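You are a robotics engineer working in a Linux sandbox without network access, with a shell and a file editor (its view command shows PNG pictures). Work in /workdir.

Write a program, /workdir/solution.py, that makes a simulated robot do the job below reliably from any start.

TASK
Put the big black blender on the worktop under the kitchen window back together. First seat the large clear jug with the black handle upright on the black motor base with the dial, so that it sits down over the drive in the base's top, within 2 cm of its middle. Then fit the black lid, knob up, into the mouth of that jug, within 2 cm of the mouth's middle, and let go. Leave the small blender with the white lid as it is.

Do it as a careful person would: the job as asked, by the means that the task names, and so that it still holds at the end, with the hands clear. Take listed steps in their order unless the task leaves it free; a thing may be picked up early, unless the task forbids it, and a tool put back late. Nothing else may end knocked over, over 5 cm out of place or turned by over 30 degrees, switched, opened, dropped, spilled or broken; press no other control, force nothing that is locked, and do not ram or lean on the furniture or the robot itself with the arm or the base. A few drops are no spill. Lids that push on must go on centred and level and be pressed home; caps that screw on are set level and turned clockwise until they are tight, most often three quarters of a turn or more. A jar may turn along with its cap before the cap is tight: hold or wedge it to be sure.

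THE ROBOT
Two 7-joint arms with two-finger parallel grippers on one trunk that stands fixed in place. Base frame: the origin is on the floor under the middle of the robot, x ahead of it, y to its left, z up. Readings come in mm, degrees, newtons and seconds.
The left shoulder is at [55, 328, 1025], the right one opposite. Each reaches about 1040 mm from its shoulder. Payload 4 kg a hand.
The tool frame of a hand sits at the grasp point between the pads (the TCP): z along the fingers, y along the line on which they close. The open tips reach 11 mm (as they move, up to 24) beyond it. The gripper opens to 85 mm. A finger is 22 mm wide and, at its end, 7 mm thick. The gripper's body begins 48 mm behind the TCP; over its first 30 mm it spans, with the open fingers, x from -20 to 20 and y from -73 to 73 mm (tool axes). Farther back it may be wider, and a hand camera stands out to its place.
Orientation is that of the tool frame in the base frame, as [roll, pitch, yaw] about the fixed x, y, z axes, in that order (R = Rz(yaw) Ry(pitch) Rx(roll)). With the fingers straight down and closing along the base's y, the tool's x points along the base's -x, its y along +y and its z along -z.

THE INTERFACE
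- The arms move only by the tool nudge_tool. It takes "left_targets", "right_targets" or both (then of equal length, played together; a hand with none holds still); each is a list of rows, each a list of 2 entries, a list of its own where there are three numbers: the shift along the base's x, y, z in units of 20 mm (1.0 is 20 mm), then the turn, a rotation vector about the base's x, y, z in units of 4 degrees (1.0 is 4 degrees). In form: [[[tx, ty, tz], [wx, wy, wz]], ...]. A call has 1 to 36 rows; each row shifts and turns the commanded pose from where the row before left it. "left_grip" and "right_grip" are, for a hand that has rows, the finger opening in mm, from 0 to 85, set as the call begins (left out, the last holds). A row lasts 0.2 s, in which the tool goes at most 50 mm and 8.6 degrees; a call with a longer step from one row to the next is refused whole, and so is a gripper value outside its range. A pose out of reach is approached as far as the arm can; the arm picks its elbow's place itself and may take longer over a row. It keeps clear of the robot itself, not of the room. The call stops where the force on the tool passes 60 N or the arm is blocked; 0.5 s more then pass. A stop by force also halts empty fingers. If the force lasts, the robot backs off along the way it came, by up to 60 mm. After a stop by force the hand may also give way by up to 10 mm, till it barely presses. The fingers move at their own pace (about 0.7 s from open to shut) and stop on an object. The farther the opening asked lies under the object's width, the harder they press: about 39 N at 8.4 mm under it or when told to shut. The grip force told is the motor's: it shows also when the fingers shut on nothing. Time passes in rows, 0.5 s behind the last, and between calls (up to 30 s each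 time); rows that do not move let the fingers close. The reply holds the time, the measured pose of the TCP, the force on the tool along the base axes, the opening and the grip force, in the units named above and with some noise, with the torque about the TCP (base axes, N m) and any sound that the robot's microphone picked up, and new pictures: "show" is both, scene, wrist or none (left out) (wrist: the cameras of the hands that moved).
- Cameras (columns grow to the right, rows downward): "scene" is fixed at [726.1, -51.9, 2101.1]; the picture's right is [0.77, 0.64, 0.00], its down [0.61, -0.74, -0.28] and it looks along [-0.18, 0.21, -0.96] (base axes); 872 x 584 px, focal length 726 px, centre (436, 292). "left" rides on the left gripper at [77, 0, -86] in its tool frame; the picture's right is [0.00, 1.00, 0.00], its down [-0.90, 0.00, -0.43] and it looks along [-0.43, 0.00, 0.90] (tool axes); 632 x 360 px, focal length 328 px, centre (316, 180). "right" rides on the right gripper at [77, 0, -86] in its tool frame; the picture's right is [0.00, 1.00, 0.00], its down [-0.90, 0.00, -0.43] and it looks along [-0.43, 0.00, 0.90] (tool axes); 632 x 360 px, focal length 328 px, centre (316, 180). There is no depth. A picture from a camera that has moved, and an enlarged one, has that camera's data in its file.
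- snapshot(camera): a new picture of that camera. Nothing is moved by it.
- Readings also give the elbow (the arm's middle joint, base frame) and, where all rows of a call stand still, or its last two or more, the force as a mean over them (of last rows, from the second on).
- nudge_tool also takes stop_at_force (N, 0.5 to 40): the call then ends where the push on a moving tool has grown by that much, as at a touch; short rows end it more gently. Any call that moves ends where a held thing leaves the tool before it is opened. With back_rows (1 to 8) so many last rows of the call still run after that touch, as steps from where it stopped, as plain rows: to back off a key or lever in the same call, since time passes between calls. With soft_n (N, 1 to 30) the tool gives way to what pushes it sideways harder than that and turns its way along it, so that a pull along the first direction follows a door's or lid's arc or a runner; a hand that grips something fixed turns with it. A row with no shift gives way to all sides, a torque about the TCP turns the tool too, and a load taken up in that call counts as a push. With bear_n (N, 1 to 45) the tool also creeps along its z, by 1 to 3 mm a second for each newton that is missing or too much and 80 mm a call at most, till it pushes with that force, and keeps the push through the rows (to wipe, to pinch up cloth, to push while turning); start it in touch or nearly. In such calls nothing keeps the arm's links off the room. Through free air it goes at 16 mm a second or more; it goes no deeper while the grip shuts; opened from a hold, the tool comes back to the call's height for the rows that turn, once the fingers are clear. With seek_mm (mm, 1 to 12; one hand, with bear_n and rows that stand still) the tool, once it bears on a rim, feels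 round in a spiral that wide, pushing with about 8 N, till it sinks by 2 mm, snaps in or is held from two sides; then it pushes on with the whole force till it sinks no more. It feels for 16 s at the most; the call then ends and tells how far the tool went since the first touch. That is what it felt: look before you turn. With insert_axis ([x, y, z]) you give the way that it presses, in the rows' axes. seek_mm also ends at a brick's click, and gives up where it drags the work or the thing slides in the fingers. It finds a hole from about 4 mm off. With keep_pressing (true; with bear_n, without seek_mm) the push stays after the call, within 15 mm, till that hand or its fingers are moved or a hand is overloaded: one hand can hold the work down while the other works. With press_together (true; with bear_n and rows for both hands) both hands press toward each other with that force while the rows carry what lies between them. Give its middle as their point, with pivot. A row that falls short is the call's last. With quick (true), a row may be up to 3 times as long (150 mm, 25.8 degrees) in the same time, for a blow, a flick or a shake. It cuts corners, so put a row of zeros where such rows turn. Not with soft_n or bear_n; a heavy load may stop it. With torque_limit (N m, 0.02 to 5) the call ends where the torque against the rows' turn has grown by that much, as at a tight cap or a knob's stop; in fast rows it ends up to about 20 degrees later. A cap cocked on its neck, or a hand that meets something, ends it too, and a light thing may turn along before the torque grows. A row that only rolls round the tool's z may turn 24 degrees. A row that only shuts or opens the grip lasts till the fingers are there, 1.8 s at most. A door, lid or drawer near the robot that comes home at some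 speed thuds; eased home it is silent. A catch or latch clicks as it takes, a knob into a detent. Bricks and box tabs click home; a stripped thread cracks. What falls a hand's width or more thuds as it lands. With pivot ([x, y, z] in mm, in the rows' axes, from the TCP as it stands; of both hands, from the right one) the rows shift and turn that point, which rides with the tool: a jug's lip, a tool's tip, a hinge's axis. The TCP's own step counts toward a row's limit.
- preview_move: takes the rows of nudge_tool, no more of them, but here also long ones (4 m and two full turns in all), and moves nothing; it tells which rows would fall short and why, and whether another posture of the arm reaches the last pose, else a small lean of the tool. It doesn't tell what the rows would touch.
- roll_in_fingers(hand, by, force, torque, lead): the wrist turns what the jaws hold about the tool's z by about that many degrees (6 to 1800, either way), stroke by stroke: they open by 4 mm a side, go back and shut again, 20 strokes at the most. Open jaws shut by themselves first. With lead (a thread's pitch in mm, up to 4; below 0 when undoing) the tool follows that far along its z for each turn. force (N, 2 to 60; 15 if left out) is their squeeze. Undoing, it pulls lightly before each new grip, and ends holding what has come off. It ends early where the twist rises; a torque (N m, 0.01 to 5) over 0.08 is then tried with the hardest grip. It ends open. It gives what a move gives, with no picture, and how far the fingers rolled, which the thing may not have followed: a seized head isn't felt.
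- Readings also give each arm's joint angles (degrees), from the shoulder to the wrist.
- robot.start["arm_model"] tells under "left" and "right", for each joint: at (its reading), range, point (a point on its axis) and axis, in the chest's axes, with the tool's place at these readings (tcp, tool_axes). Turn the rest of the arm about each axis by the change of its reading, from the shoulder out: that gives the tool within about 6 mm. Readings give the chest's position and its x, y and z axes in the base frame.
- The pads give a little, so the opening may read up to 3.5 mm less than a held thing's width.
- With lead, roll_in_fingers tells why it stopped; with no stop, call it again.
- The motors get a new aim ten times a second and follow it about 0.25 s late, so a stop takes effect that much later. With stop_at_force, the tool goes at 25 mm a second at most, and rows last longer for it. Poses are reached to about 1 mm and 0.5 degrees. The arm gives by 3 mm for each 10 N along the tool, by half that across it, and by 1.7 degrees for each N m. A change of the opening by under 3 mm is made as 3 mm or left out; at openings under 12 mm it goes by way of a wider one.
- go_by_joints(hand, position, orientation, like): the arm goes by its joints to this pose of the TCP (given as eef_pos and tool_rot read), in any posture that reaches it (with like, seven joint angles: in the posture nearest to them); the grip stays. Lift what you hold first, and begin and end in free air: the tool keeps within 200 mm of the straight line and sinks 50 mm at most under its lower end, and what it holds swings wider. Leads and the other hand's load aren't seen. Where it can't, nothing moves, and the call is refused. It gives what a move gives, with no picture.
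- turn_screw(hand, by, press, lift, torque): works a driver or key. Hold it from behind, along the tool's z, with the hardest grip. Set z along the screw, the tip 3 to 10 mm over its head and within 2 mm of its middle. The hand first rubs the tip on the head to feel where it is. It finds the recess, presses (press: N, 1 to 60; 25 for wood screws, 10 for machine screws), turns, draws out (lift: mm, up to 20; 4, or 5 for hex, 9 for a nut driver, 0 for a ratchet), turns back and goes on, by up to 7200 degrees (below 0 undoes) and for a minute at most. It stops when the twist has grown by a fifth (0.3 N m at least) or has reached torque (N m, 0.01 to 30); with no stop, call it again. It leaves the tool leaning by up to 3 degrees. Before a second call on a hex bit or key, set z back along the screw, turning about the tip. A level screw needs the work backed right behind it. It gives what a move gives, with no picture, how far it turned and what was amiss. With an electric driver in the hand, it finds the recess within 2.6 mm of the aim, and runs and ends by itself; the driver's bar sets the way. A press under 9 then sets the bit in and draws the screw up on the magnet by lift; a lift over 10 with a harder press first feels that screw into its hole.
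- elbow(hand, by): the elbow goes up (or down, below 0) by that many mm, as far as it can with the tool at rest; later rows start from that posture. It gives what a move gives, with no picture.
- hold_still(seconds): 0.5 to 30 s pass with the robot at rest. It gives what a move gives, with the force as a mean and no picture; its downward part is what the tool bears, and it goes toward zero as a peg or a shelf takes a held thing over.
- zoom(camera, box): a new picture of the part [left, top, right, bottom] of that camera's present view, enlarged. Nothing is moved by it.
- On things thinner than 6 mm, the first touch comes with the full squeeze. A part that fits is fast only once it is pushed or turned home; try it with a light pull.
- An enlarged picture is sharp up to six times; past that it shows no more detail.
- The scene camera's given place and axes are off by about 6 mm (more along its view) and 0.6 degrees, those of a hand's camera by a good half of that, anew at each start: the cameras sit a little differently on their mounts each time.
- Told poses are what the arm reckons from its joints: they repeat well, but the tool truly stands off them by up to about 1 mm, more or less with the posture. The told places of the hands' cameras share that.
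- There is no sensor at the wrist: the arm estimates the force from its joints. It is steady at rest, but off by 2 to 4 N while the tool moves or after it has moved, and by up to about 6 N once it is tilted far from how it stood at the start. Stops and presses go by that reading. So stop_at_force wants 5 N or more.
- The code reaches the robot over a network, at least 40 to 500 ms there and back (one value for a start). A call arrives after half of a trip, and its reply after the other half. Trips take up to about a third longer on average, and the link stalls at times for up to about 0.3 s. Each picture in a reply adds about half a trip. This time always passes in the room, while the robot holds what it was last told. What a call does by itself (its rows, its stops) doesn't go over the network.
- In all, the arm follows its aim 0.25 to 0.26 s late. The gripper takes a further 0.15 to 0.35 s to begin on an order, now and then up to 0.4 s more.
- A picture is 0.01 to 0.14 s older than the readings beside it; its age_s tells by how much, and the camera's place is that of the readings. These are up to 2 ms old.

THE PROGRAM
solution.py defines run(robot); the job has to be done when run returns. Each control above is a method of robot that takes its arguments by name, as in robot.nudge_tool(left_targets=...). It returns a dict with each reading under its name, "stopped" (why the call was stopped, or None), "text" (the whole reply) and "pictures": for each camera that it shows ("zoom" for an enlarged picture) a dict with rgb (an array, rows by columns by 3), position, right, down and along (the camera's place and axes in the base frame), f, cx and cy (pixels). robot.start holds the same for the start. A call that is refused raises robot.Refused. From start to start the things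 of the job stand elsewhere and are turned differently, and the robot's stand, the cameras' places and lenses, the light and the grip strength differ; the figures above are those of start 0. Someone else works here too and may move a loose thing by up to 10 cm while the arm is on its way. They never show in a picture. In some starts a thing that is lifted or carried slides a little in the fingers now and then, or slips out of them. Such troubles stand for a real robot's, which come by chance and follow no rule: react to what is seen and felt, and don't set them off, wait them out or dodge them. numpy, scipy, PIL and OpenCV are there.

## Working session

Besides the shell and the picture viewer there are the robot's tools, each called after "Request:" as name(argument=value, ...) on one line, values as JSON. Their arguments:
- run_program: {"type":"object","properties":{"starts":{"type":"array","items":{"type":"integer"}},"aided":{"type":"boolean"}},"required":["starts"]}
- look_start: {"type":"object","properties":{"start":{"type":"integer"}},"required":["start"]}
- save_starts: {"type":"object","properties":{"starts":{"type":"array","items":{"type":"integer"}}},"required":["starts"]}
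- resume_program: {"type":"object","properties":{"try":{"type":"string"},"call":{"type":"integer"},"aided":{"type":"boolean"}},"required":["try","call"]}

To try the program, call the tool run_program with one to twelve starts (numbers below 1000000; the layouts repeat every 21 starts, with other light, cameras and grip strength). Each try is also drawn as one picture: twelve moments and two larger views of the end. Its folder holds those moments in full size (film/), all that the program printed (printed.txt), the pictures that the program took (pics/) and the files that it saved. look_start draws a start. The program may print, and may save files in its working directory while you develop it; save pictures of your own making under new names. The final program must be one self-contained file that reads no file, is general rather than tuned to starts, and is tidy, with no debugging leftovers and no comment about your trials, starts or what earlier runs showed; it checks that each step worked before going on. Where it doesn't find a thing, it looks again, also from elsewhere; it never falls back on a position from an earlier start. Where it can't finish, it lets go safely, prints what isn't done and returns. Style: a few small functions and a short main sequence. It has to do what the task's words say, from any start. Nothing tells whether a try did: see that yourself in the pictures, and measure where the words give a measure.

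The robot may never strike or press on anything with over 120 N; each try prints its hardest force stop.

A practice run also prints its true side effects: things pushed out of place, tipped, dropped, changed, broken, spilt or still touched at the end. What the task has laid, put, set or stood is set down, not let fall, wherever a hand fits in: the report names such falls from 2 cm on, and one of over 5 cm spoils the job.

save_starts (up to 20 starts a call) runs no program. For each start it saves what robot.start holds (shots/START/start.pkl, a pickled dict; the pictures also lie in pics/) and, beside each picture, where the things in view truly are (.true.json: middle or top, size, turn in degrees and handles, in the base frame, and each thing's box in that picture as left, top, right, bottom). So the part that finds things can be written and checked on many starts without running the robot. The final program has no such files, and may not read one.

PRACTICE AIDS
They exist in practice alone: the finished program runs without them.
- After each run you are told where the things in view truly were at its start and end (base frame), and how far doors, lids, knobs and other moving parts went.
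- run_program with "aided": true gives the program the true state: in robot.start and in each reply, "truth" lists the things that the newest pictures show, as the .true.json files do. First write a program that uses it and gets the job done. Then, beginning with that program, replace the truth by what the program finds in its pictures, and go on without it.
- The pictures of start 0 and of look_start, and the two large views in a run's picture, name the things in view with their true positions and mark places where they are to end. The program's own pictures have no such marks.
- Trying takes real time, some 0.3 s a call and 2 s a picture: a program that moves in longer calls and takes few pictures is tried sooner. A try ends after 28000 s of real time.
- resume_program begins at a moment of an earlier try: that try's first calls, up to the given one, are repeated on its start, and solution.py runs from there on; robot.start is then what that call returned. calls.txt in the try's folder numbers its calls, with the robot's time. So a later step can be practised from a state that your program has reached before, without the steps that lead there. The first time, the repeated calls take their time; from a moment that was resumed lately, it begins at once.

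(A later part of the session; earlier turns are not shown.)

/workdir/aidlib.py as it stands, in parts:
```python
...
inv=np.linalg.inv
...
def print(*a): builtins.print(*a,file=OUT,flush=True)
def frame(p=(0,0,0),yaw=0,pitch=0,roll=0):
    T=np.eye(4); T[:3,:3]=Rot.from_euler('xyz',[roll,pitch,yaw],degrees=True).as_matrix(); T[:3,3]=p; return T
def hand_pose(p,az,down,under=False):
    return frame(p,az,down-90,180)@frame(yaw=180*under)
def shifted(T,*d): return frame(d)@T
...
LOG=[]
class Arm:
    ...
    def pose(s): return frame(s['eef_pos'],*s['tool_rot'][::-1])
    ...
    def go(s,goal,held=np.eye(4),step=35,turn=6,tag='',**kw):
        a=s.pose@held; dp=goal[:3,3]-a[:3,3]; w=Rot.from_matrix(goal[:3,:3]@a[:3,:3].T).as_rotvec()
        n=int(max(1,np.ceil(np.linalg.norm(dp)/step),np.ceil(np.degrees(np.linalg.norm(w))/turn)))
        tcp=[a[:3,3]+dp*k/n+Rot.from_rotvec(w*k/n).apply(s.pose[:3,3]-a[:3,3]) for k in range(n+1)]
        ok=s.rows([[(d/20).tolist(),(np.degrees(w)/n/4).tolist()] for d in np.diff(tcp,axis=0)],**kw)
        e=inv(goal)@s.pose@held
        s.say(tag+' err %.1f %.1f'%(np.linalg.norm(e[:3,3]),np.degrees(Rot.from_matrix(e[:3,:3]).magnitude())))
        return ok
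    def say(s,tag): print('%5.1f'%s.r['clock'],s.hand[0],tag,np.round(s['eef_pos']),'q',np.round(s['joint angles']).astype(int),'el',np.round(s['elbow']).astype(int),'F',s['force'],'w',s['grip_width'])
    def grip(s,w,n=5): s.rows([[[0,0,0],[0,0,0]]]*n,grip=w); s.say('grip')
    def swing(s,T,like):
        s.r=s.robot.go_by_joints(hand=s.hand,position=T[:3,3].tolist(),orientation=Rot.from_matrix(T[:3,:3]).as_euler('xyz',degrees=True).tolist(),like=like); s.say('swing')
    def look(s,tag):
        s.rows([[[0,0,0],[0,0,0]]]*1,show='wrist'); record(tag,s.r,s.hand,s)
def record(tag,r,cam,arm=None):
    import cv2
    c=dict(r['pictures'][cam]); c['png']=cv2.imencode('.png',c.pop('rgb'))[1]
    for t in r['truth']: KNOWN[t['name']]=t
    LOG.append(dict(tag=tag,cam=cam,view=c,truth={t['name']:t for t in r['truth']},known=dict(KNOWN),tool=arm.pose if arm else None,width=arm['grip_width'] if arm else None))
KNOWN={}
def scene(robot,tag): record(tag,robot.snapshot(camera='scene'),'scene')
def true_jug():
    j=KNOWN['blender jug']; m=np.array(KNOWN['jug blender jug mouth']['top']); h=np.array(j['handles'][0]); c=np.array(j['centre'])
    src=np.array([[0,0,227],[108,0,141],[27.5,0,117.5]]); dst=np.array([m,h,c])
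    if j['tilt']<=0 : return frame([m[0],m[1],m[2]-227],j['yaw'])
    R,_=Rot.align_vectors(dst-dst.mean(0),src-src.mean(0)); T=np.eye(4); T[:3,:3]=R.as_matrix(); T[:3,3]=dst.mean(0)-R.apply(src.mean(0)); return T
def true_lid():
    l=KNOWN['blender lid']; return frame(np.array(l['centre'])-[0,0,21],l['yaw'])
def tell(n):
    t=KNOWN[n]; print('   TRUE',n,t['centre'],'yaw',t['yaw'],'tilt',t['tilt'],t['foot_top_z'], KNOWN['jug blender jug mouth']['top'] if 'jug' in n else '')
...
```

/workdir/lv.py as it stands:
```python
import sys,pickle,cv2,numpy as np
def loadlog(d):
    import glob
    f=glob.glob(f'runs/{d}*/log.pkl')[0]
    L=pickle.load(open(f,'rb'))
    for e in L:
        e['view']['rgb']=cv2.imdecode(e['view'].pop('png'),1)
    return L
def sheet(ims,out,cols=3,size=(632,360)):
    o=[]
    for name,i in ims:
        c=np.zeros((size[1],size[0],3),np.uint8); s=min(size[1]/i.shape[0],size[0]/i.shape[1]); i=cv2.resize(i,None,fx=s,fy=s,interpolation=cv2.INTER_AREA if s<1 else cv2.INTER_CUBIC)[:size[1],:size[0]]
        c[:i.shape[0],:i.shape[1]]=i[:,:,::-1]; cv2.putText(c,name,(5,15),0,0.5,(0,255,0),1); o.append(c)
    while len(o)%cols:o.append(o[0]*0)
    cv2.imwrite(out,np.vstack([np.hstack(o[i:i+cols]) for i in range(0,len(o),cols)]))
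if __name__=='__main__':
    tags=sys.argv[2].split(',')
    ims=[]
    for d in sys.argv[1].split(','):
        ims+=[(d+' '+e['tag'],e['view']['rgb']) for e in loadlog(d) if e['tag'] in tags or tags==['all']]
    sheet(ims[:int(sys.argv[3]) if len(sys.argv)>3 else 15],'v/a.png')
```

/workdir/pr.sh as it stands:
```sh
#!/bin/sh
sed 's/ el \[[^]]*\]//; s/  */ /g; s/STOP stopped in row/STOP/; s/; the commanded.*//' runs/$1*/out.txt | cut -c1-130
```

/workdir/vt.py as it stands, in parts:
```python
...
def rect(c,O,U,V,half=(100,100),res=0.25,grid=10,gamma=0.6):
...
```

Request:
run_program(starts=[11], aided=true)

```text
start 11: the program ran to its end; ended at 262 s after 159 calls; force stops 0; side effects: blender jug tipped; blender jug was dropped, not set down; picture: runs/015_start11/film.png
truly, at the start (base frame, mm): blender jug middle [517.0, 31.0, 1043.0], turned -90.0 degrees; jug blender base top [730.0, 525.0, 1080.0], turned -90.0 degrees; blender lid middle [472.0, 504.0, 946.0], turned -166.0 degrees; jug blender jug mouth top [517.0, 58.0, 1152.0], turned -90.0 degrees; personal blender mix button middle [608.0, 350.0, 1000.0], slid to -0.0 (shut 0.0, open 2.0); blender cup middle [660.0, 350.0, 1138.0], turned -90.0 degrees; cup lid middle [660.0, 350.0, 1213.0], turned -90.0 degrees; personal blender middle [660.0, 350.0, 1004.0], turned -90.0 degrees; paper towel roll middle [670.0, -500.0, 1073.0], turned -90.0 degrees; jug blender speed dial middle [628.0, 525.0, 985.0], turned to 0.0 degrees (shut 0.0, open 120.0); jug blender paddle middle [517.0, 58.0, 943.0], turned to 0.0 degrees (shut 0.0, open 360.0); air fryer heat dial middle [607.0, 55.0, 1189.0], turned to 0.0 degrees (shut 0.0, open 210.0); paper towel stand middle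 [670.0, -500.0, 1082.0], turned -90.0 degrees; dishwasher tablet middle [301.0, 672.0, 937.0], turned 1.0 degrees; air fryer left basket middle [701.0, 151.0, 1002.0], slid to 0.0 (shut 0.0, open 200.0); dishwasher tablet dish middle [318.0, 686.0, 935.0], turned 0.0 degrees
truly, at the end (base frame, mm): blender jug middle [247.0, -289.0, 89.0], turned 78.0 degrees; jug blender base top [730.0, 525.0, 1080.0], turned -90.0 degrees; blender lid middle [472.0, 504.0, 946.0], turned -166.0 degrees; air fryer heat dial middle [607.0, 55.0, 1189.0], turned to 0.0 degrees (shut 0.0, open 210.0); air fryer right start button middle [614.0, -70.0, 1189.0], slid to -0.0 (shut 0.0, open 2.0); air fryer right basket middle [701.0, -41.0, 1002.0], slid to 0.0 (shut 0.0, open 200.0); paper towel roll middle [670.0, -500.0, 1073.0], turned -90.0 degrees; air fryer middle [770.0, 55.0, 1089.0], turned -90.0 degrees; air fryer left basket middle [701.0, 151.0, 1002.0], slid to 0.0 (shut 0.0, open 200.0); paper towel stand middle [670.0, -500.0, 1082.0], turned -90.0 degrees; utensil holder middle [760.0, -310.0, 1010.0], turned -100.0 degrees; cup lid middle [660.0, 350.0, 1213.0], turned -90.0 degrees; blender cup middle [660.0, 350.0, 1138.0], turned -90.0 degrees
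truly, parts that move: personal blender mix button slides from 0 (shut) to 2 (open) mm: -0 at the start, -0 to -0 on the way, -0 at the end; jug blender speed dial turns from 0 (shut) to 120 (open) degrees: 0 at the start, 0 to 0 on the way, 0 at the end; jug blender paddle turns from 0 (shut) to 360 (open) degrees: 0 at the start, -3 to 0 on the way, -2.1 at the end; air fryer heat dial turns from 0 (shut) to 210 (open) degrees: 0 at the start, 0 to 0 on the way, 0 at the end; air fryer left basket slides from 0 (shut) to 200 (open) mm: 0 at the start, 0 to 0 on the way, 0 at the end; air fryer left start button slides from 0 (shut) to 2 (open) mm: -0 at the start, -0 to -0 on the way, -0 at the end; personal blender paddle turns from 0 (shut) to 360 (open) degrees: 0 at the start, 0 to 0 on the way, 0 at the end; air fryer right basket slides from 0 (shut) to 200 (open) mm: 0 at the start, 0 to 0 on the way, 0 at the end
```

```bash
cd /workdir && ./pr.sh 015
```

```text
--- round 0
26.1 lift slide [ 3.5 0.8 -2.4] [-2.7 0.2 0.3] w 4.5 31.5 Fz 1.5
29.1 lift slide [ 3.2 0.5 -2.8] [-2.7 0.1 0.5] w 4.5 31.7 Fz -5.6
STOP 1 (left hand): the held thing left the tool
STOP 1 (left hand): the held thing left the tool
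31.6 lift slide [ 26.9 -5. -45.3] [ 0.2 0.1 20.9] w 0.0 27.5 Fz 0.8
STOP 16 (left hand): the force on the tool changed by as much as was asked
--- round 1
54.1 lift slide [0.5 0.8 0.3] [-2.7 -0.9 0.6] w 5.3 32.5 Fz -5.4
56.5 lift slide [0.3 1.4 0.5] [-3.2 -0.8 -0.1] w 5.3 32.6 Fz -3.8
58.8 lift slide [ 0.2 0.9 -0.1] [-2.9 -1. 0.3] w 5.3 33.0 Fz -5.8
61.1 still slide [ 0. 1. -0.3] [-2.5 -1.1 -0.1] w 5.3 32.5 Fz -6.3
63.6 still slide [ 0.4 1.1 -0.2] [-2.6 -0.9 0.1] w 5.3 32.8 Fz -4.7
65.9 still slide [-0. 1.6 0. ] [-3.2 -1.2 -0. ] w 5.3 33.1 Fz -5.0
68.1 still slide [-0.1 1.6 -0.1] [-2.9 -1.2 -0.1] w 5.6 32.5 Fz -4.2
70.6 still slide [-0.2 1.5 -0. ] [-3. -1.3 0.1] w 5.6 33.0 Fz -4.1
75.0 side slide [-0.4 1.2 -0.3] [-2.8 -1.1 -0.5] w 5.6 32.5 Fz -6.8
77.9 side slide [-0.7 1.5 -0. ] [-3. -1.1 -0.3] w 5.6 33.0 Fz -4.3
80.7 side slide [0.9 1.3 0.2] [-3.2 -1. 0.6] w 5.6 32.9 Fz -3.5
83.7 side slide [-0.5 1.6 0. ] [-3.3 -1.3 0. ] w 5.6 32.7 Fz -4.9
86.5 side slide [ 4.8 2.8 -3. ] [-4.4 -2.5 0.3] w 3.9 31.2 Fz -6.3
89.4 side slide [ 8.4 3.1 -8.9] [-3.6 -1.2 1.9] w 3.1 29.4 Fz -5.5
92.3 updown slide [ 8.4 3. -8.5] [-3.6 -1.2 1.9] w 3.1 29.6 Fz -5.6
95.2 updown slide [ 7.4 2.9 -9.2] [-3.3 -1.4 1.3] w 3.1 29.5 Fz -3.9
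98.1 updown slide [ 7.8 2.2 -15.9] [-3.2 -0.4 1.3] w 3.1 29.7 Fz -5.2
101.0 updown slide [ 8.2 2.1 -16. ] [-3. -0.3 1.4] w 3.1 29.1 Fz -5.5
STOP 3 (left hand): the force on the tool changed by as much as was asked
--- round 2
120.4 lift slide [ 0.3 1.1 -0.1] [-2.3 -0.8 0.5] w 5.3 32.2 Fz -5.8
122.7 lift slide [-0.2 0.5 -0.1] [-2.2 -0.7 0.2] w 5.6 32.1 Fz -4.4
125.0 lift slide [ 4.8 0.9 -3. ] [-2.3 -0.4 1.7] w 3.9 31.1 Fz -7.1
127.2 still slide [ 5.2 1. -2.6] [-2.5 -0.6 2.1] w 3.9 30.8 Fz -4.7
129.5 still slide [ 4.9 1.6 -2.3] [-2.8 -0.7 2.3] w 3.9 31.0 Fz -5.2
131.8 still slide [ 4.7 1.6 -2.8] [-2.4 -0.4 1.6] w 3.9 30.9 Fz -6.0
134.2 still slide [ 4. 1.6 -3. ] [-2.6 -0.9 1.5] w 3.9 31.1 Fz -5.7
136.4 still slide [ 4.5 1.8 -2.8] [-2.6 -0.6 1.5] w 3.9 30.6 Fz -5.1
139.3 side slide [ 4.5 1.5 -3. ] [-2.5 -0.4 1.6] w 3.9 30.8 Fz -5.0
142.2 side slide [ 4.8 1.1 -3.2] [-2.2 -0.6 1.6] w 3.9 31.1 Fz -5.0
145.1 side slide [ 5.1 1.5 -3. ] [-2.5 -0.4 1.8] w 3.9 31.3 Fz -5.3
148.0 side slide [ 4.2 1.7 -2.8] [-2.7 -0.3 1.6] w 3.9 31.0 Fz -4.6
150.8 side slide [ 4.5 0.8 -2.9] [-2.2 -0.8 1.6] w 3.9 30.8 Fz -5.9
153.8 side slide [ 4.9 2. -2.4] [-3.2 -0.5 2. ] w 3.9 31.1 Fz -4.8
156.7 updown slide [ 4.4 1.9 -2.9] [-2.7 -1. 1.5] w 3.9 31.1 Fz -6.1
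159.6 updown slide [ 4.7 1.9 -2.6] [-3.1 -0.9 1.5] w 3.9 30.7 Fz -5.9
162.6 updown slide [ 4.7 2.6 -2.6] [-3.6 -1.6 1.3] w 3.9 31.5 Fz -5.3
165.5 updown slide [ 3.7 1.6 -3.3] [-2.9 -1.8 0.8] w 3.9 31.6 Fz -4.0
STOP 3 (left hand): the force on the tool changed by as much as was asked
--- round 3
184.9 lift slide [-0.2 0.2 0.2] [-2.2 -1.1 0.2] w 5.3 32.3 Fz -4.7
187.2 lift slide [-0.6 0.2 -0.5] [-2. -1. -0.4] w 5.3 32.7 Fz -3.9
189.5 lift slide [0.4 0.8 0.1] [-2.6 -0.9 0.1] w 5.3 32.4 Fz -4.2
191.8 still slide [ 0.7 0.1 -0.3] [-2.3 -0.9 0.5] w 5.3 32.6 Fz -4.4
194.0 still slide [0.3 0. 0.1] [-2.2 -1. 0.2] w 5.3 32.3 Fz -5.2
196.3 still slide [0.5 0.9 0.1] [-2.5 -1. 0.4] w 5.3 32.7 Fz -4.2
198.7 still slide [-0.1 0.3 -0. ] [-2.3 -1.3 -0.1] w 5.3 32.6 Fz -4.7
201.0 still slide [0.3 0.5 0.2] [-2.5 -1.1 0.4] w 5.3 32.7 Fz -5.4
203.9 side slide [ 3.8 0.7 -2.3] [-2.7 -1.1 1. ] w 4.5 30.7 Fz -3.9
206.8 side slide [ 4.6 1.1 -1.9] [-2.9 -0.6 1.2] w 4.5 31.3 Fz -6.7
209.7 side slide [ 3.5 1.1 -1.9] [-3. -0.9 0.9] w 4.5 31.2 Fz -6.3
212.6 side slide [ 7.7 1.9 -5.4] [-2.4 -0.3 0.8] w 3.1 30.0 Fz -3.4
215.5 side slide [ 7.5 1.4 -5.6] [-2.5 -0.2 1.7] w 3.1 29.8 Fz -5.3
218.7 side slide [ 8.4 1.2 -5.1] [-2.5 -0.2 1.7] w 3.1 29.3 Fz -4.1
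!! heard: thud
STOP 1 (left hand): the held thing left the tool
221.3 updown slide [ 96.7 -150.7 -1070. ] [-18.8 47.1 147.4] w 0.0 25.8 Fz 3.0
!! left hand out of reach, approached as far as the arm can: row 1 (row 1: joint 4 at its end (1 is at the shoulder); short by 13.
```

```bash
cd /workdir && cat > ex10.py <<'E'
def run(robot):
    L=Arm(robot,'left'); record('start',robot.start,'scene'); L.say=lambda t:None
    T=L.pose; T[0,3]=270; T[2,3]=1200; L.go(T)
    L.swing(hand_pose([330,330,1330],0,30),[0,-20,0,110,0,40,0]); L.look('top')
    def note(tag):
        L.look('x'); t=KNOWN['blender lid']; z=np.array(t['centre'])-L.pose[:3,3]-ref
        print('%.1f'%L.r['clock'],tag,'h %.0f'%(L.pose[2,3]-P[2,3]),'slide',z,'tilt',t['tilt'],'w',L['grip_width'],L['gripper_force'])
    for rnd in range(10):
        lid=true_lid()
        if KNOWN['blender lid']['tilt']>5 or abs(lid[2,3]-925)>4: print('lid astray',KNOWN['blender lid']); return
        a=frame(lid[:3,3],40)@hand_pose([-2,0,41],0,35)
        L.go(shifted(a,0,0,100),grip=60); L.look('p'); lid=true_lid(); a=frame(lid[:3,3],40)@hand_pose([-2,0,41],0,35)
        L.go(shifted(a,0,0,25)); L.go(a,step=8); L.grip(0); P=L.pose; L.look('s'); ref=np.array(KNOWN['blender lid']['centre'])-P[:3,3]; print('--- round',rnd)
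        for tag,x,y,z in [('lift',0,0,40),('up',0,0,250),('side',0,-150,250),('side',0,0,250),('down',0,0,20)]:
            ok=L.go(shifted(P,x,y,z),step=15); note(tag)
            if not ok or L['grip_width']<20: break
        else: L.go(shifted(P,0,0,-3),step=4,stop_at_force=5)
        L.grip(60); L.go(shifted(L.pose,0,0,60)); L.look('e'); scene(robot,'e')
E
cat aidlib.py ex10.py > solution.py
```

```text
(no output)
```

Request:
run_program(starts=[11,0], aided=true)

```text
start 11: the program ran to its end; ended at 316 s after 177 calls; force stops 0; side effects: none; picture: runs/016_start11/film.png
truly, at the start (base frame, mm): blender jug middle [517.0, 31.0, 1043.0], turned -90.0 degrees; jug blender base top [730.0, 525.0, 1080.0], turned -90.0 degrees; blender lid middle [472.0, 504.0, 946.0], turned -166.0 degrees; jug blender jug mouth top [517.0, 58.0, 1152.0], turned -90.0 degrees; personal blender mix button middle [608.0, 350.0, 1000.0], slid to -0.0 (shut 0.0, open 2.0); blender cup middle [660.0, 350.0, 1138.0], turned -90.0 degrees; cup lid middle [660.0, 350.0, 1213.0], turned -90.0 degrees; personal blender middle [660.0, 350.0, 1004.0], turned -90.0 degrees; paper towel roll middle [670.0, -500.0, 1073.0], turned -90.0 degrees; jug blender speed dial middle [628.0, 525.0, 985.0], turned to 0.0 degrees (shut 0.0, open 120.0); jug blender paddle middle [517.0, 58.0, 943.0], turned to 0.0 degrees (shut 0.0, open 360.0); air fryer heat dial middle [607.0, 55.0, 1189.0], turned to 0.0 degrees (shut 0.0, open 210.0); paper towel stand middle [670.0, -500.0, 1082.0], turned -90.0 degrees; dishwasher tablet middle [301.0, 672.0, 937.0], turned 1.0 degrees; air fryer left basket middle [701.0, 151.0, 1002.0], slid to 0.0 (shut 0.0, open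 200.0); dishwasher tablet dish middle [318.0, 686.0, 935.0], turned 0.0 degrees
truly, at the end (base frame, mm): blender jug middle [517.0, 31.0, 1043.0], turned -90.0 degrees; jug blender base top [730.0, 525.0, 1080.0], turned -90.0 degrees; blender lid middle [457.0, 478.0, 946.0], turned -167.0 degrees; jug blender jug mouth top [517.0, 58.0, 1152.0], turned -90.0 degrees; jug blender speed dial middle [628.0, 525.0, 985.0], turned to 0.0 degrees (shut 0.0, open 120.0); personal blender middle [660.0, 350.0, 1004.0], turned -90.0 degrees; blender cup middle [660.0, 350.0, 1138.0], turned -90.0 degrees; dishwasher tablet middle [301.0, 672.0, 937.0], turned 1.0 degrees; dishwasher tablet dish middle [318.0, 686.0, 935.0], turned 0.0 degrees; jug blender middle [730.0, 525.0, 1006.0], turned -90.0 degrees; strawberry middle [526.0, 744.0, 944.0], turned -88.0 degrees; cup lid middle [660.0, 350.0, 1213.0], turned -90.0 degrees; strawberry middle [567.0, 743.0, 944.0], turned -93.0 degrees; strawberry dish middle [550.0, 760.0, 936.0], turned -90.0 degrees; strawberry middle [526.0, 795.0, 944.0], turned -89.0 degrees; paper towel roll middle [670.0, -500.0, 1073.0], turned -90.0 degrees
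truly, parts that move: personal blender mix button slides from 0 (shut) to 2 (open) mm: -0 at the start, -0 to -0 on the way, -0 at the end; jug blender speed dial turns from 0 (shut) to 120 (open) degrees: 0 at the start, 0 to 0 on the way, 0 at the end; jug blender paddle turns from 0 (shut) to 360 (open) degrees: 0 at the start, 0 to 0 on the way, 0 at the end; air fryer heat dial turns from 0 (shut) to 210 (open) degrees: 0 at the start, 0 to 0 on the way, 0 at the end; air fryer left basket slides from 0 (shut) to 200 (open) mm: 0 at the start, 0 to 0 on the way, 0 at the end; air fryer left start button slides from 0 (shut) to 2 (open) mm: -0 at the start, -0 to -0 on the way, -0 at the end; personal blender paddle turns from 0 (shut) to 360 (open) degrees: 0 at the start, 0 to 0 on the way, 0 at the end

start 0: the program ran to its end; ended at 262 s after 179 calls; force stops 0; side effects: none; picture: runs/016_start0/film.png
truly, at the start (base frame, mm): blender jug middle [513.0, 74.0, 1043.0], turned -90.0 degrees; jug blender base top [780.0, 425.0, 1080.0], turned -90.0 degrees; blender lid middle [529.0, 376.0, 946.0], turned -122.0 degrees; jug blender jug mouth top [513.0, 101.0, 1152.0], turned -90.0 degrees; dishwasher tablet middle [351.0, 572.0, 937.0], turned 1.0 degrees; dishwasher tablet dish middle [368.0, 586.0, 935.0], turned 0.0 degrees; jug blender paddle middle [513.0, 101.0, 943.0], turned to 0.0 degrees (shut 0.0, open 360.0); air fryer right start button middle [664.0, -170.0, 1189.0], slid to -0.0 (shut 0.0, open 2.0); blender cup middle [710.0, 250.0, 1138.0], turned -90.0 degrees; jug blender speed dial middle [678.0, 425.0, 985.0], turned to 0.0 degrees (shut 0.0, open 120.0); cup lid middle [710.0, 250.0, 1213.0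], turned -90.0 degrees; personal blender middle [710.0, 250.0, 1004.0], turned -90.0 degrees; air fryer left start button middle [664.0, 80.0, 1189.0], slid to -0.0 (shut 0.0, open 2.0); air fryer heat dial middle [657.0, -45.0, 1189.0], turned to 0.0 degrees (shut 0.0, open 210.0); strawberry middle [576.0, 644.0, 944.0], turned -88.0 degrees; strawberry middle [617.0, 643.0, 944.0], turned -93.0 degrees
truly, at the end (base frame, mm): blender jug middle [513.0, 74.0, 1043.0], turned -90.0 degrees; jug blender base top [780.0, 425.0, 1080.0], turned -90.0 degrees; blender lid middle [527.0, 378.0, 946.0], turned -113.0 degrees; jug blender jug mouth top [513.0, 101.0, 1152.0], turned -90.0 degrees; jug blender speed dial middle [678.0, 425.0, 985.0], turned to 0.0 degrees (shut 0.0, open 120.0); personal blender middle [710.0, 250.0, 1004.0], turned -90.0 degrees; blender cup middle [710.0, 250.0, 1138.0], turned -90.0 degrees; jug blender middle [780.0, 425.0, 1006.0], turned -90.0 degrees; dishwasher tablet middle [351.0, 572.0, 937.0], turned 1.0 degrees; dishwasher tablet dish middle [368.0, 586.0, 935.0], turned 0.0 degrees; strawberry middle [576.0, 644.0, 944.0], turned -88.0 degrees; cup lid middle [710.0, 250.0, 1213.0], turned -90.0 degrees; strawberry middle [617.0, 643.0, 944.0], turned -93.0 degrees; jug blender paddle middle [513.0, 101.0, 943.0], turned to 0.0 degrees (shut 0.0, open 360.0); strawberry dish middle [600.0, 660.0, 936.0], turned -90.0 degrees; strawberry middle [576.0, 695.0, 944.0], turned -89.0 degrees
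truly, parts that move: jug blender paddle turns from 0 (shut) to 360 (open) degrees: 0 at the start, 0 to 0 on the way, 0 at the end; air fryer right start button slides from 0 (shut) to 2 (open) mm: -0 at the start, -0 to -0 on the way, -0 at the end; jug blender speed dial turns from 0 (shut) to 120 (open) degrees: 0 at the start, 0 to 0 on the way, 0 at the end; air fryer left start button slides from 0 (shut) to 2 (open) mm: -0 at the start, -0 to -0 on the way, -0 at the end; air fryer heat dial turns from 0 (shut) to 210 (open) degrees: 0 at the start, 0 to 0 on the way, 0 at the end; air fryer right basket slides from 0 (shut) to 200 (open) mm: 0 at the start, 0 to 0 on the way, 0 at the end; personal blender mix button slides from 0 (shut) to 2 (open) mm: -0 at the start, -0 to -0 on the way, -0 at the end; personal blender paddle turns from 0 (shut) to 360 (open) degrees: 0 at the start, 0 to 0 on the way, 0 at the end
```

```bash
cd /workdir && ./pr.sh 016_start11;  ./pr.sh 016_start0
```

```text
--- round 0
25.1 lift h 40 slide [-0.1 -0.4 0. ] tilt 0 w 36.1 33.7
30.2 up h 250 slide [-1.8 -1.3 -1. ] tilt 2 w 36.1 33.9
34.3 side h 250 slide [-0.8 -1.1 -1.5] tilt 2 w 36.1 33.4
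38.4 side h 250 slide [-4.9 -4.1 -4. ] tilt 6 w 36.1 33.6
43.7 down h 19 slide [-7.2 -5.9 -6.2] tilt 8 w 34.7 30.5
STOP 5 (left hand): the force on the tool changed by as much as was asked
--- round 1
63.8 lift h 40 slide [0.5 0.3 0.2] tilt 0 w 36.4 33.8
68.9 up h 250 slide [0.2 0. 0.1] tilt 0 w 36.4 33.5
73.2 side h 250 slide [0.2 0.4 0.2] tilt 0 w 36.4 33.4
77.3 side h 250 slide [-0.5 0.7 -0.3] tilt 0 w 36.4 33.4
82.6 down h 19 slide [ 0.3 0.5 -0.2] tilt 0 w 36.4 33.9
STOP 6 (left hand): the force on the tool changed by as much as was asked
--- round 2
102.4 lift h 39 slide [ 1. -0.8 -0.2] tilt 0 w 36.4 34.0
107.5 up h 251 slide [ 1.1 -2.5 0. ] tilt 4 w 36.1 33.8
111.6 side h 250 slide [ 0.6 -1.7 -1. ] tilt 4 w 36.1 33.3
115.7 side h 250 slide [ 0.8 -1.8 -0.8] tilt 4 w 36.1 34.2
121.1 down h 20 slide [ 0.4 -2. -0.7] tilt 4 w 36.1 33.8
STOP 6 (left hand): the force on the tool changed by as much as was asked
--- round 3
140.7 lift h 40 slide [ 0.4 -0.4 0.1] tilt 0 w 36.1 33.9
145.8 up h 250 slide [ 0.7 -0.9 -0.1] tilt 0 w 36.1 33.8
149.9 side h 250 slide [ 0.8 -0.3 -0.2] tilt 0 w 36.1 33.8
154.0 side h 250 slide [ 0.3 -2.2 -0.1] tilt 4 w 36.1 33.6
159.3 down h 20 slide [ 0.2 -2.9 -1. ] tilt 4 w 36.1 34.0
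STOP 6 (left hand): the force on the tool changed by as much as was asked
--- round 4
179.0 lift h 40 slide [-0.4 -0.4 0.3] tilt 0 w 36.1 33.5
184.1 up h 250 slide [-0.6 -1.9 0.4] tilt 5 w 36.1 33.7
188.2 side h 250 slide [-3.3 -5.1 -0.7] tilt 6 w 35.6 33.9
192.2 side h 250 slide [-5.2 -7.1 -0.7] tilt 6 w 35.6 33.9
197.5 down h 19 slide [-4.3 -6.3 -1.3] tilt 6 w 35.6 33.8
STOP 5 (left hand): the force on the tool changed by as much as was asked
--- round 5
STOP 3 (left hand): the held thing left the tool
218.5 lift h 39 slide [ 4.1 1.1 -38.8] tilt 0 w 0.0 27.1
--- round 6
STOP 1 (left hand): the held thing left the tool
236.4 lift h 40 slide [ 1.4 -2.8 -40. ] tilt 0 w 0.0 14.6
--- round 7
STOP 3 (left hand): the held thing left the tool
254.4 lift h 40 slide [ -0.3 -0.9 -40.5] tilt 0 w 0.0 25.1
--- round 8
STOP 3 (left hand): the held thing left the tool
271.9 lift h 40 slide [ 1.4 0.6 -40.3] tilt 0 w 0.0 27.6
--- round 9
289.6 lift h 39 slide [-0.1 0.3 -0.1] tilt 0 w 36.1 33.4
294.8 up h 251 slide [-1. -0.8 -0.6] tilt 2 w 36.1 33.2
298.9 side h 250 slide [-1.3 -1.5 -1.6] tilt 2 w 36.1 33.4
303.0 side h 250 slide [-0.9 -1.3 -1.2] tilt 2 w 36.1 33.6
308.3 down h 20 slide [-1.3 -1.6 0.2] tilt 4 w 36.1 33.2
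STOP 6 (left hand): the force on the tool changed by as much as was asked
--- round 0
21.7 lift h 40 slide [ 0.1 0.1 -7.7] tilt 0 w 36.4 38.5
26.2 up h 250 slide [-0.5 -0.2 -7. ] tilt 0 w 36.4 38.6
29.9 side h 250 slide [-0.3 -0.1 -7.7] tilt 2 w 36.4 38.7
33.5 side h 250 slide [-1. -0.4 -7.6] tilt 2 w 36.4 39.3
38.2 down h 20 slide [-0.9 -0.9 -8. ] tilt 2 w 36.4 38.7
STOP 5 (left hand): the force on the tool changed by as much as was asked
--- round 1
53.6 lift h 40 slide [0.1 0.2 0.2] tilt 0 w 36.4 39.0
58.1 up h 250 slide [0. 0.1 0.1] tilt 0 w 36.4 38.7
61.5 side h 250 slide [0.7 0.2 0.1] tilt 0 w 36.4 39.0
65.2 side h 250 slide [ 0.4 0.3 -0.3] tilt 0 w 36.4 38.9
69.8 down h 19 slide [-0.4 0.6 0.6] tilt 0 w 36.4 38.8
STOP 6 (left hand): the force on the tool changed by as much as was asked
--- round 2
85.8 lift h 41 slide [ 0.4 -1.6 -0.6] tilt 2 w 36.4 38.2
90.1 up h 250 slide [ 0.2 -1.7 -1.3] tilt 2 w 36.4 38.5
93.6 side h 250 slide [ 1. -1.2 -0.3] tilt 4 w 36.1 37.9
97.2 side h 250 slide [ 0.8 -1.2 -1.1] tilt 4 w 36.1 38.1
101.9 down h 20 slide [ 0.1 -1.1 -0.8] tilt 4 w 36.1 38.4
STOP 6 (left hand): the force on the tool changed by as much as was asked
--- round 3
117.7 lift h 40 slide [0.3 0.1 0.1] tilt 0 w 36.1 39.0
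122.2 up h 250 slide [ 0.4 -1.3 0.4] tilt 4 w 36.1 38.9
125.9 side h 249 slide [ 0.8 -0.4 0.6] tilt 4 w 36.1 38.9
129.5 side h 251 slide [ 0.1 -1.2 0.1] tilt 4 w 36.1 38.9
134.2 down h 20 slide [ 0.2 -1.3 1. ] tilt 4 w 36.1 39.2
STOP 6 (left hand): the force on the tool changed by as much as was asked
--- round 4
STOP 3 (left hand): the held thing left the tool
149.9 lift h 40 slide [ 4.4 2.3 -40.2] tilt 0 w 0.0 31.3
--- round 5
163.5 lift h 39 slide [-0.5 -0.8 0.6] tilt 0 w 36.1 38.1
STOP 5 (left hand): the held thing left the tool
165.9 up h 104 slide [ 0.2 1.4 -103.6] tilt 0 w 0.0 31.2
--- round 6
STOP 3 (left hand): the held thing left the tool
180.2 lift h 40 slide [ 0.1 1.2 -40.5] tilt 0 w 0.0 31.9
--- round 7
194.0 lift h 40 slide [-0.2 0.8 -0.2] tilt 0 w 36.1 38.7
198.2 up h 250 slide [ 0.4 1.2 -0.4] tilt 0 w 36.1 38.3
201.7 side h 250 slide [-2. 1.2 0.3] tilt 5 w 36.1 38.9
205.4 side h 250 slide [-1.7 0.6 0.4] tilt 5 w 36.1 38.8
210.0 down h 20 slide [-1.8 0.3 -0.2] tilt 5 w 36.1 39.1
STOP 6 (left hand): the force on the tool changed by as much as was asked
--- round 8
STOP 3 (left hand): the held thing left the tool
225.8 lift h 41 slide [ 1.4 1.8 -40.6] tilt 0 w 0.0 31.8
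--- round 9
239.8 lift h 40 slide [-0.1 -0.2 0.1] tilt 0 w 36.1 38.3
244.3 up h 250 slide [-0.6 -0.7 -0.5] tilt 0 w 36.1 38.7
247.9 side h 250 slide [-1.4 -2.7 0.2] tilt 4 w 36.1 38.2
251.6 side h 250 slide [-2.2 -3.4 1.1] tilt 6 w 35.6 37.6
256.3 down h 19 slide [-1.8 -3.8 1.1] tilt 6 w 35.6 38.6
STOP 6 (left hand): the force on the tool changed by as much as was asked
```

```bash
cd /workdir && cat > t1.py <<'E'
from lv import *; from vt import *
from scipy.spatial.transform import Rotation as Rot
L=loadlog('009'); e=[e for e in L if e['tag']=='f60pre'][0]
m=np.array(e['known']['jug blender jug mouth']['top'])-[0,0,227]; y=np.radians(e['known']['blender jug']['yaw']); U=np.array([np.cos(y),np.sin(y),0])
a=rect(e['view'],m+90*U+[0,0,150],U,[0,0,-1],half=(50,120),res=0.3)
L=loadlog('013'); e=[e for e in L if e['tag']=='top' and e['cam']=='right'][0]
m=np.array(e['known']['jug blender jug mouth']['top'])-[0,0,227]; y=np.radians(e['known']['blender jug']['yaw']); U=np.array([np.cos(y),np.sin(y),0])
b=rect(e['view'],m+90*U+[0,0,150],U,[0,0,-1],half=(50,120),res=0.3)
L=loadlog('014_start5'); e=[e for e in L if e['tag']=='top' and e['cam']=='right'][0]
m=np.array(e['known']['jug blender jug mouth']['top'])-[0,0,227]; y=np.radians(e['known']['blender jug']['yaw']); U=np.array([np.cos(y),np.sin(y),0])
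c=rect(e['view'],m+90*U+[0,0,150],U,[0,0,-1],half=(50,120),res=0.3)
cv2.imwrite('v/a.png',np.hstack([a,b,c]))
E
python3 t1.py
```

```text
(no output)
```

View /workdir/v/a.png

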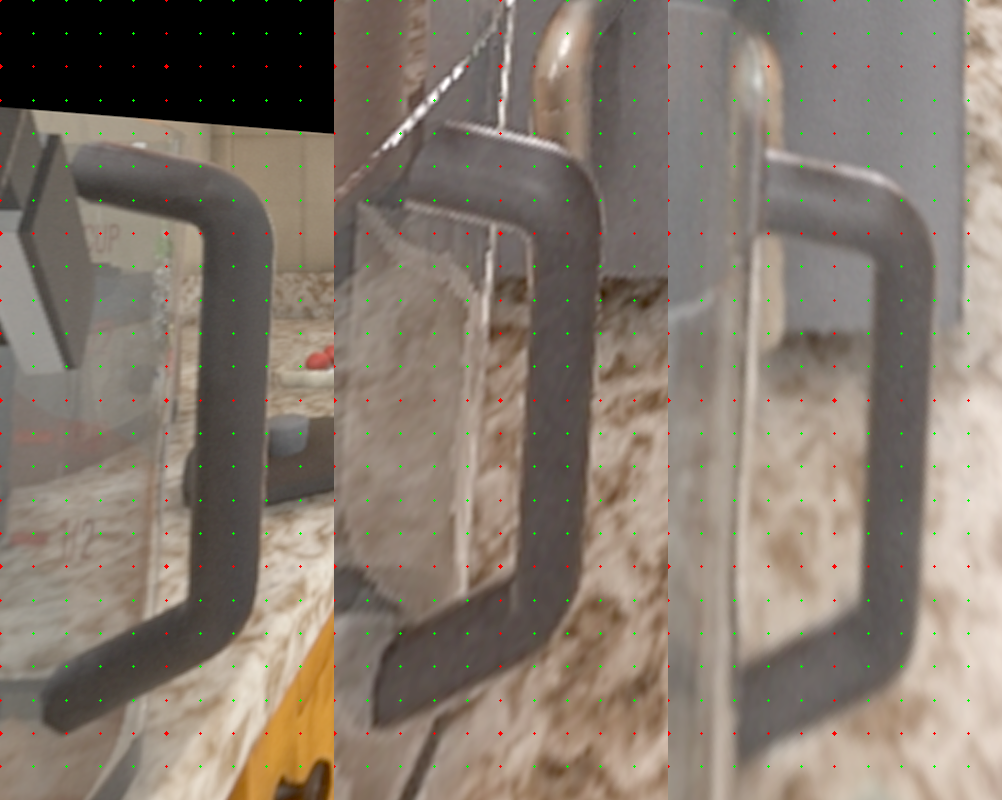

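```bash
cd /workdir && cat > ex11.py <<'E'
def run(robot):
    try: job(robot)
    finally: pickle.dump(LOG,open('log.pkl','wb'))
def job(robot):
    L=Arm(robot,'left'); record('start',robot.start,'scene'); say=L.say; L.say=lambda t:None
    T=L.pose; T[0,3]=270; T[2,3]=1200; L.go(T)
    L.swing(hand_pose([330,330,1330],0,30),[0,-20,0,110,0,40,0]); L.look('top')
    def note(tag):
        L.look(tag); J=true_jug(); h=inv(ref)@inv(L.pose)@J; m=(h@[84,0,215,1])[:3]-[84,0,215]
        print('%.1f'%L.r['clock'],tag,'h %.0f'%(L.pose[2,3]-P[2,3]),'slide',m,Rot.from_matrix(h[:3,:3]).as_euler('xyz',degrees=True),'w',L['grip_width'],L['gripper_force'],'Fz',L['force'][2]); return KNOWN['blender jug']['tilt']
    G=hand_pose([84,-1,215.5],102,0)@frame(yaw=102)
    for rnd in range(8):
        jug=true_jug()
        if KNOWN['blender jug']['tilt']>3 or abs(jug[2,3]-925)>4: print('astray'); return
        if rnd==0: L.go(shifted(jug@G@frame([0,0,-110]),0,0,120),grip=40)
        L.go(jug@G@frame([0,0,-100]),grip=40); L.look('p'); jug=true_jug(); say('pre')
        L.go(jug@G@frame([0,0,-45])); L.go(jug@G,step=8,stop_at_force=6); L.look('at'); tell('blender jug'); L.grip(0); L.look('s'); ref=inv(L.pose)@true_jug(); P=L.pose; print('--- round',rnd)
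        for tag,y,z in [('lift',0,20),('lift',0,50),('up',0,120),('side',100,120),('side',0,120),('down',0,25)]:
            ok=L.go(shifted(P,0,y,z),step=15); t=note(tag)
            if L['grip_width']<10: break
        L.go(shifted(L.pose,0,0,P[2,3]-L.pose[2,3]),step=5); L.grip(40); L.go(L.pose@frame([0,0,-100]),step=15); L.look('e'); scene(robot,'e'); tell('blender jug')
E
cat aidlib.py ex11.py > solution.py
```

```text
(no output)
```

Request:
run_program(starts=[11], aided=true)

```text
start 11: the program ran to its end; ended at 330 s after 196 calls; force stops 0; side effects: none; picture: runs/017_start11/film.png
truly, at the start (base frame, mm): blender jug middle [517.0, 31.0, 1043.0], turned -90.0 degrees; jug blender base top [730.0, 525.0, 1080.0], turned -90.0 degrees; blender lid middle [472.0, 504.0, 946.0], turned -166.0 degrees; jug blender jug mouth top [517.0, 58.0, 1152.0], turned -90.0 degrees; personal blender mix button middle [608.0, 350.0, 1000.0], slid to -0.0 (shut 0.0, open 2.0); blender cup middle [660.0, 350.0, 1138.0], turned -90.0 degrees; cup lid middle [660.0, 350.0, 1213.0], turned -90.0 degrees; personal blender middle [660.0, 350.0, 1004.0], turned -90.0 degrees; paper towel roll middle [670.0, -500.0, 1073.0], turned -90.0 degrees; jug blender speed dial middle [628.0, 525.0, 985.0], turned to 0.0 degrees (shut 0.0, open 120.0); jug blender paddle middle [517.0, 58.0, 943.0], turned to 0.0 degrees (shut 0.0, open 360.0); air fryer heat dial middle [607.0, 55.0, 1189.0], turned to 0.0 degrees (shut 0.0, open 210.0); paper towel stand middle [670.0, -500.0, 1082.0], turned -90.0 degrees; dishwasher tablet middle [301.0, 672.0, 937.0], turned 1.0 degrees; air fryer left basket middle [701.0, 151.0, 1002.0], slid to 0.0 (shut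 0.0, open 200.0); dishwasher tablet dish middle [318.0, 686.0, 935.0], turned 0.0 degrees
truly, at the end (base frame, mm): blender jug middle [499.0, 39.0, 1043.0], turned -54.0 degrees; jug blender base top [730.0, 525.0, 1080.0], turned -90.0 degrees; blender lid middle [472.0, 504.0, 946.0], turned -166.0 degrees; jug blender jug mouth top [483.0, 61.0, 1152.0], turned -54.0 degrees; air fryer right start button middle [614.0, -70.0, 1189.0], slid to -0.0 (shut 0.0, open 2.0); air fryer heat dial middle [607.0, 55.0, 1189.0], turned to 0.0 degrees (shut 0.0, open 210.0); jug blender paddle middle [483.0, 61.0, 943.0], turned to 0.9 degrees (shut 0.0, open 360.0); air fryer right basket middle [701.0, -41.0, 1002.0], slid to 0.0 (shut 0.0, open 200.0); air fryer left start button middle [614.0, 180.0, 1189.0], slid to -0.0 (shut 0.0, open 2.0); paper towel roll middle [670.0, -500.0, 1073.0], turned -90.0 degrees; air fryer middle [770.0, 55.0, 1089.0], turned -90.0 degrees; air fryer left basket middle [701.0, 151.0, 1002.0], slid to 0.0 (shut 0.0, open 200.0); paper towel stand middle [670.0, -500.0, 1082.0], turned -90.0 degrees; kitchen top drawer middle [611.0, 3.0, 773.0], slid to 0.0 (shut 0.0, open 390.0); utensil holder middle [760.0, -310.0, 1010.0], turned -100.0 degrees
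truly, parts that move: personal blender mix button slides from 0 (shut) to 2 (open) mm: -0 at the start, -0 to -0 on the way, -0 at the end; jug blender speed dial turns from 0 (shut) to 120 (open) degrees: 0 at the start, 0 to 0 on the way, 0 at the end; jug blender paddle turns from 0 (shut) to 360 (open) degrees: 0 at the start, 0 to 1 on the way, 0.9 at the end; air fryer heat dial turns from 0 (shut) to 210 (open) degrees: 0 at the start, 0 to 0 on the way, 0 at the end; air fryer left basket slides from 0 (shut) to 200 (open) mm: 0 at the start, 0 to 0 on the way, 0 at the end; air fryer left start button slides from 0 (shut) to 2 (open) mm: -0 at the start, -0 to -0 on the way, -0 at the end; personal blender paddle turns from 0 (shut) to 360 (open) degrees: 0 at the start, 0 to 0 on the way, 0 at the end; air fryer right basket slides from 0 (shut) to 200 (open) mm: 0 at the start, 0 to 0.1 on the way, 0 at the end
```

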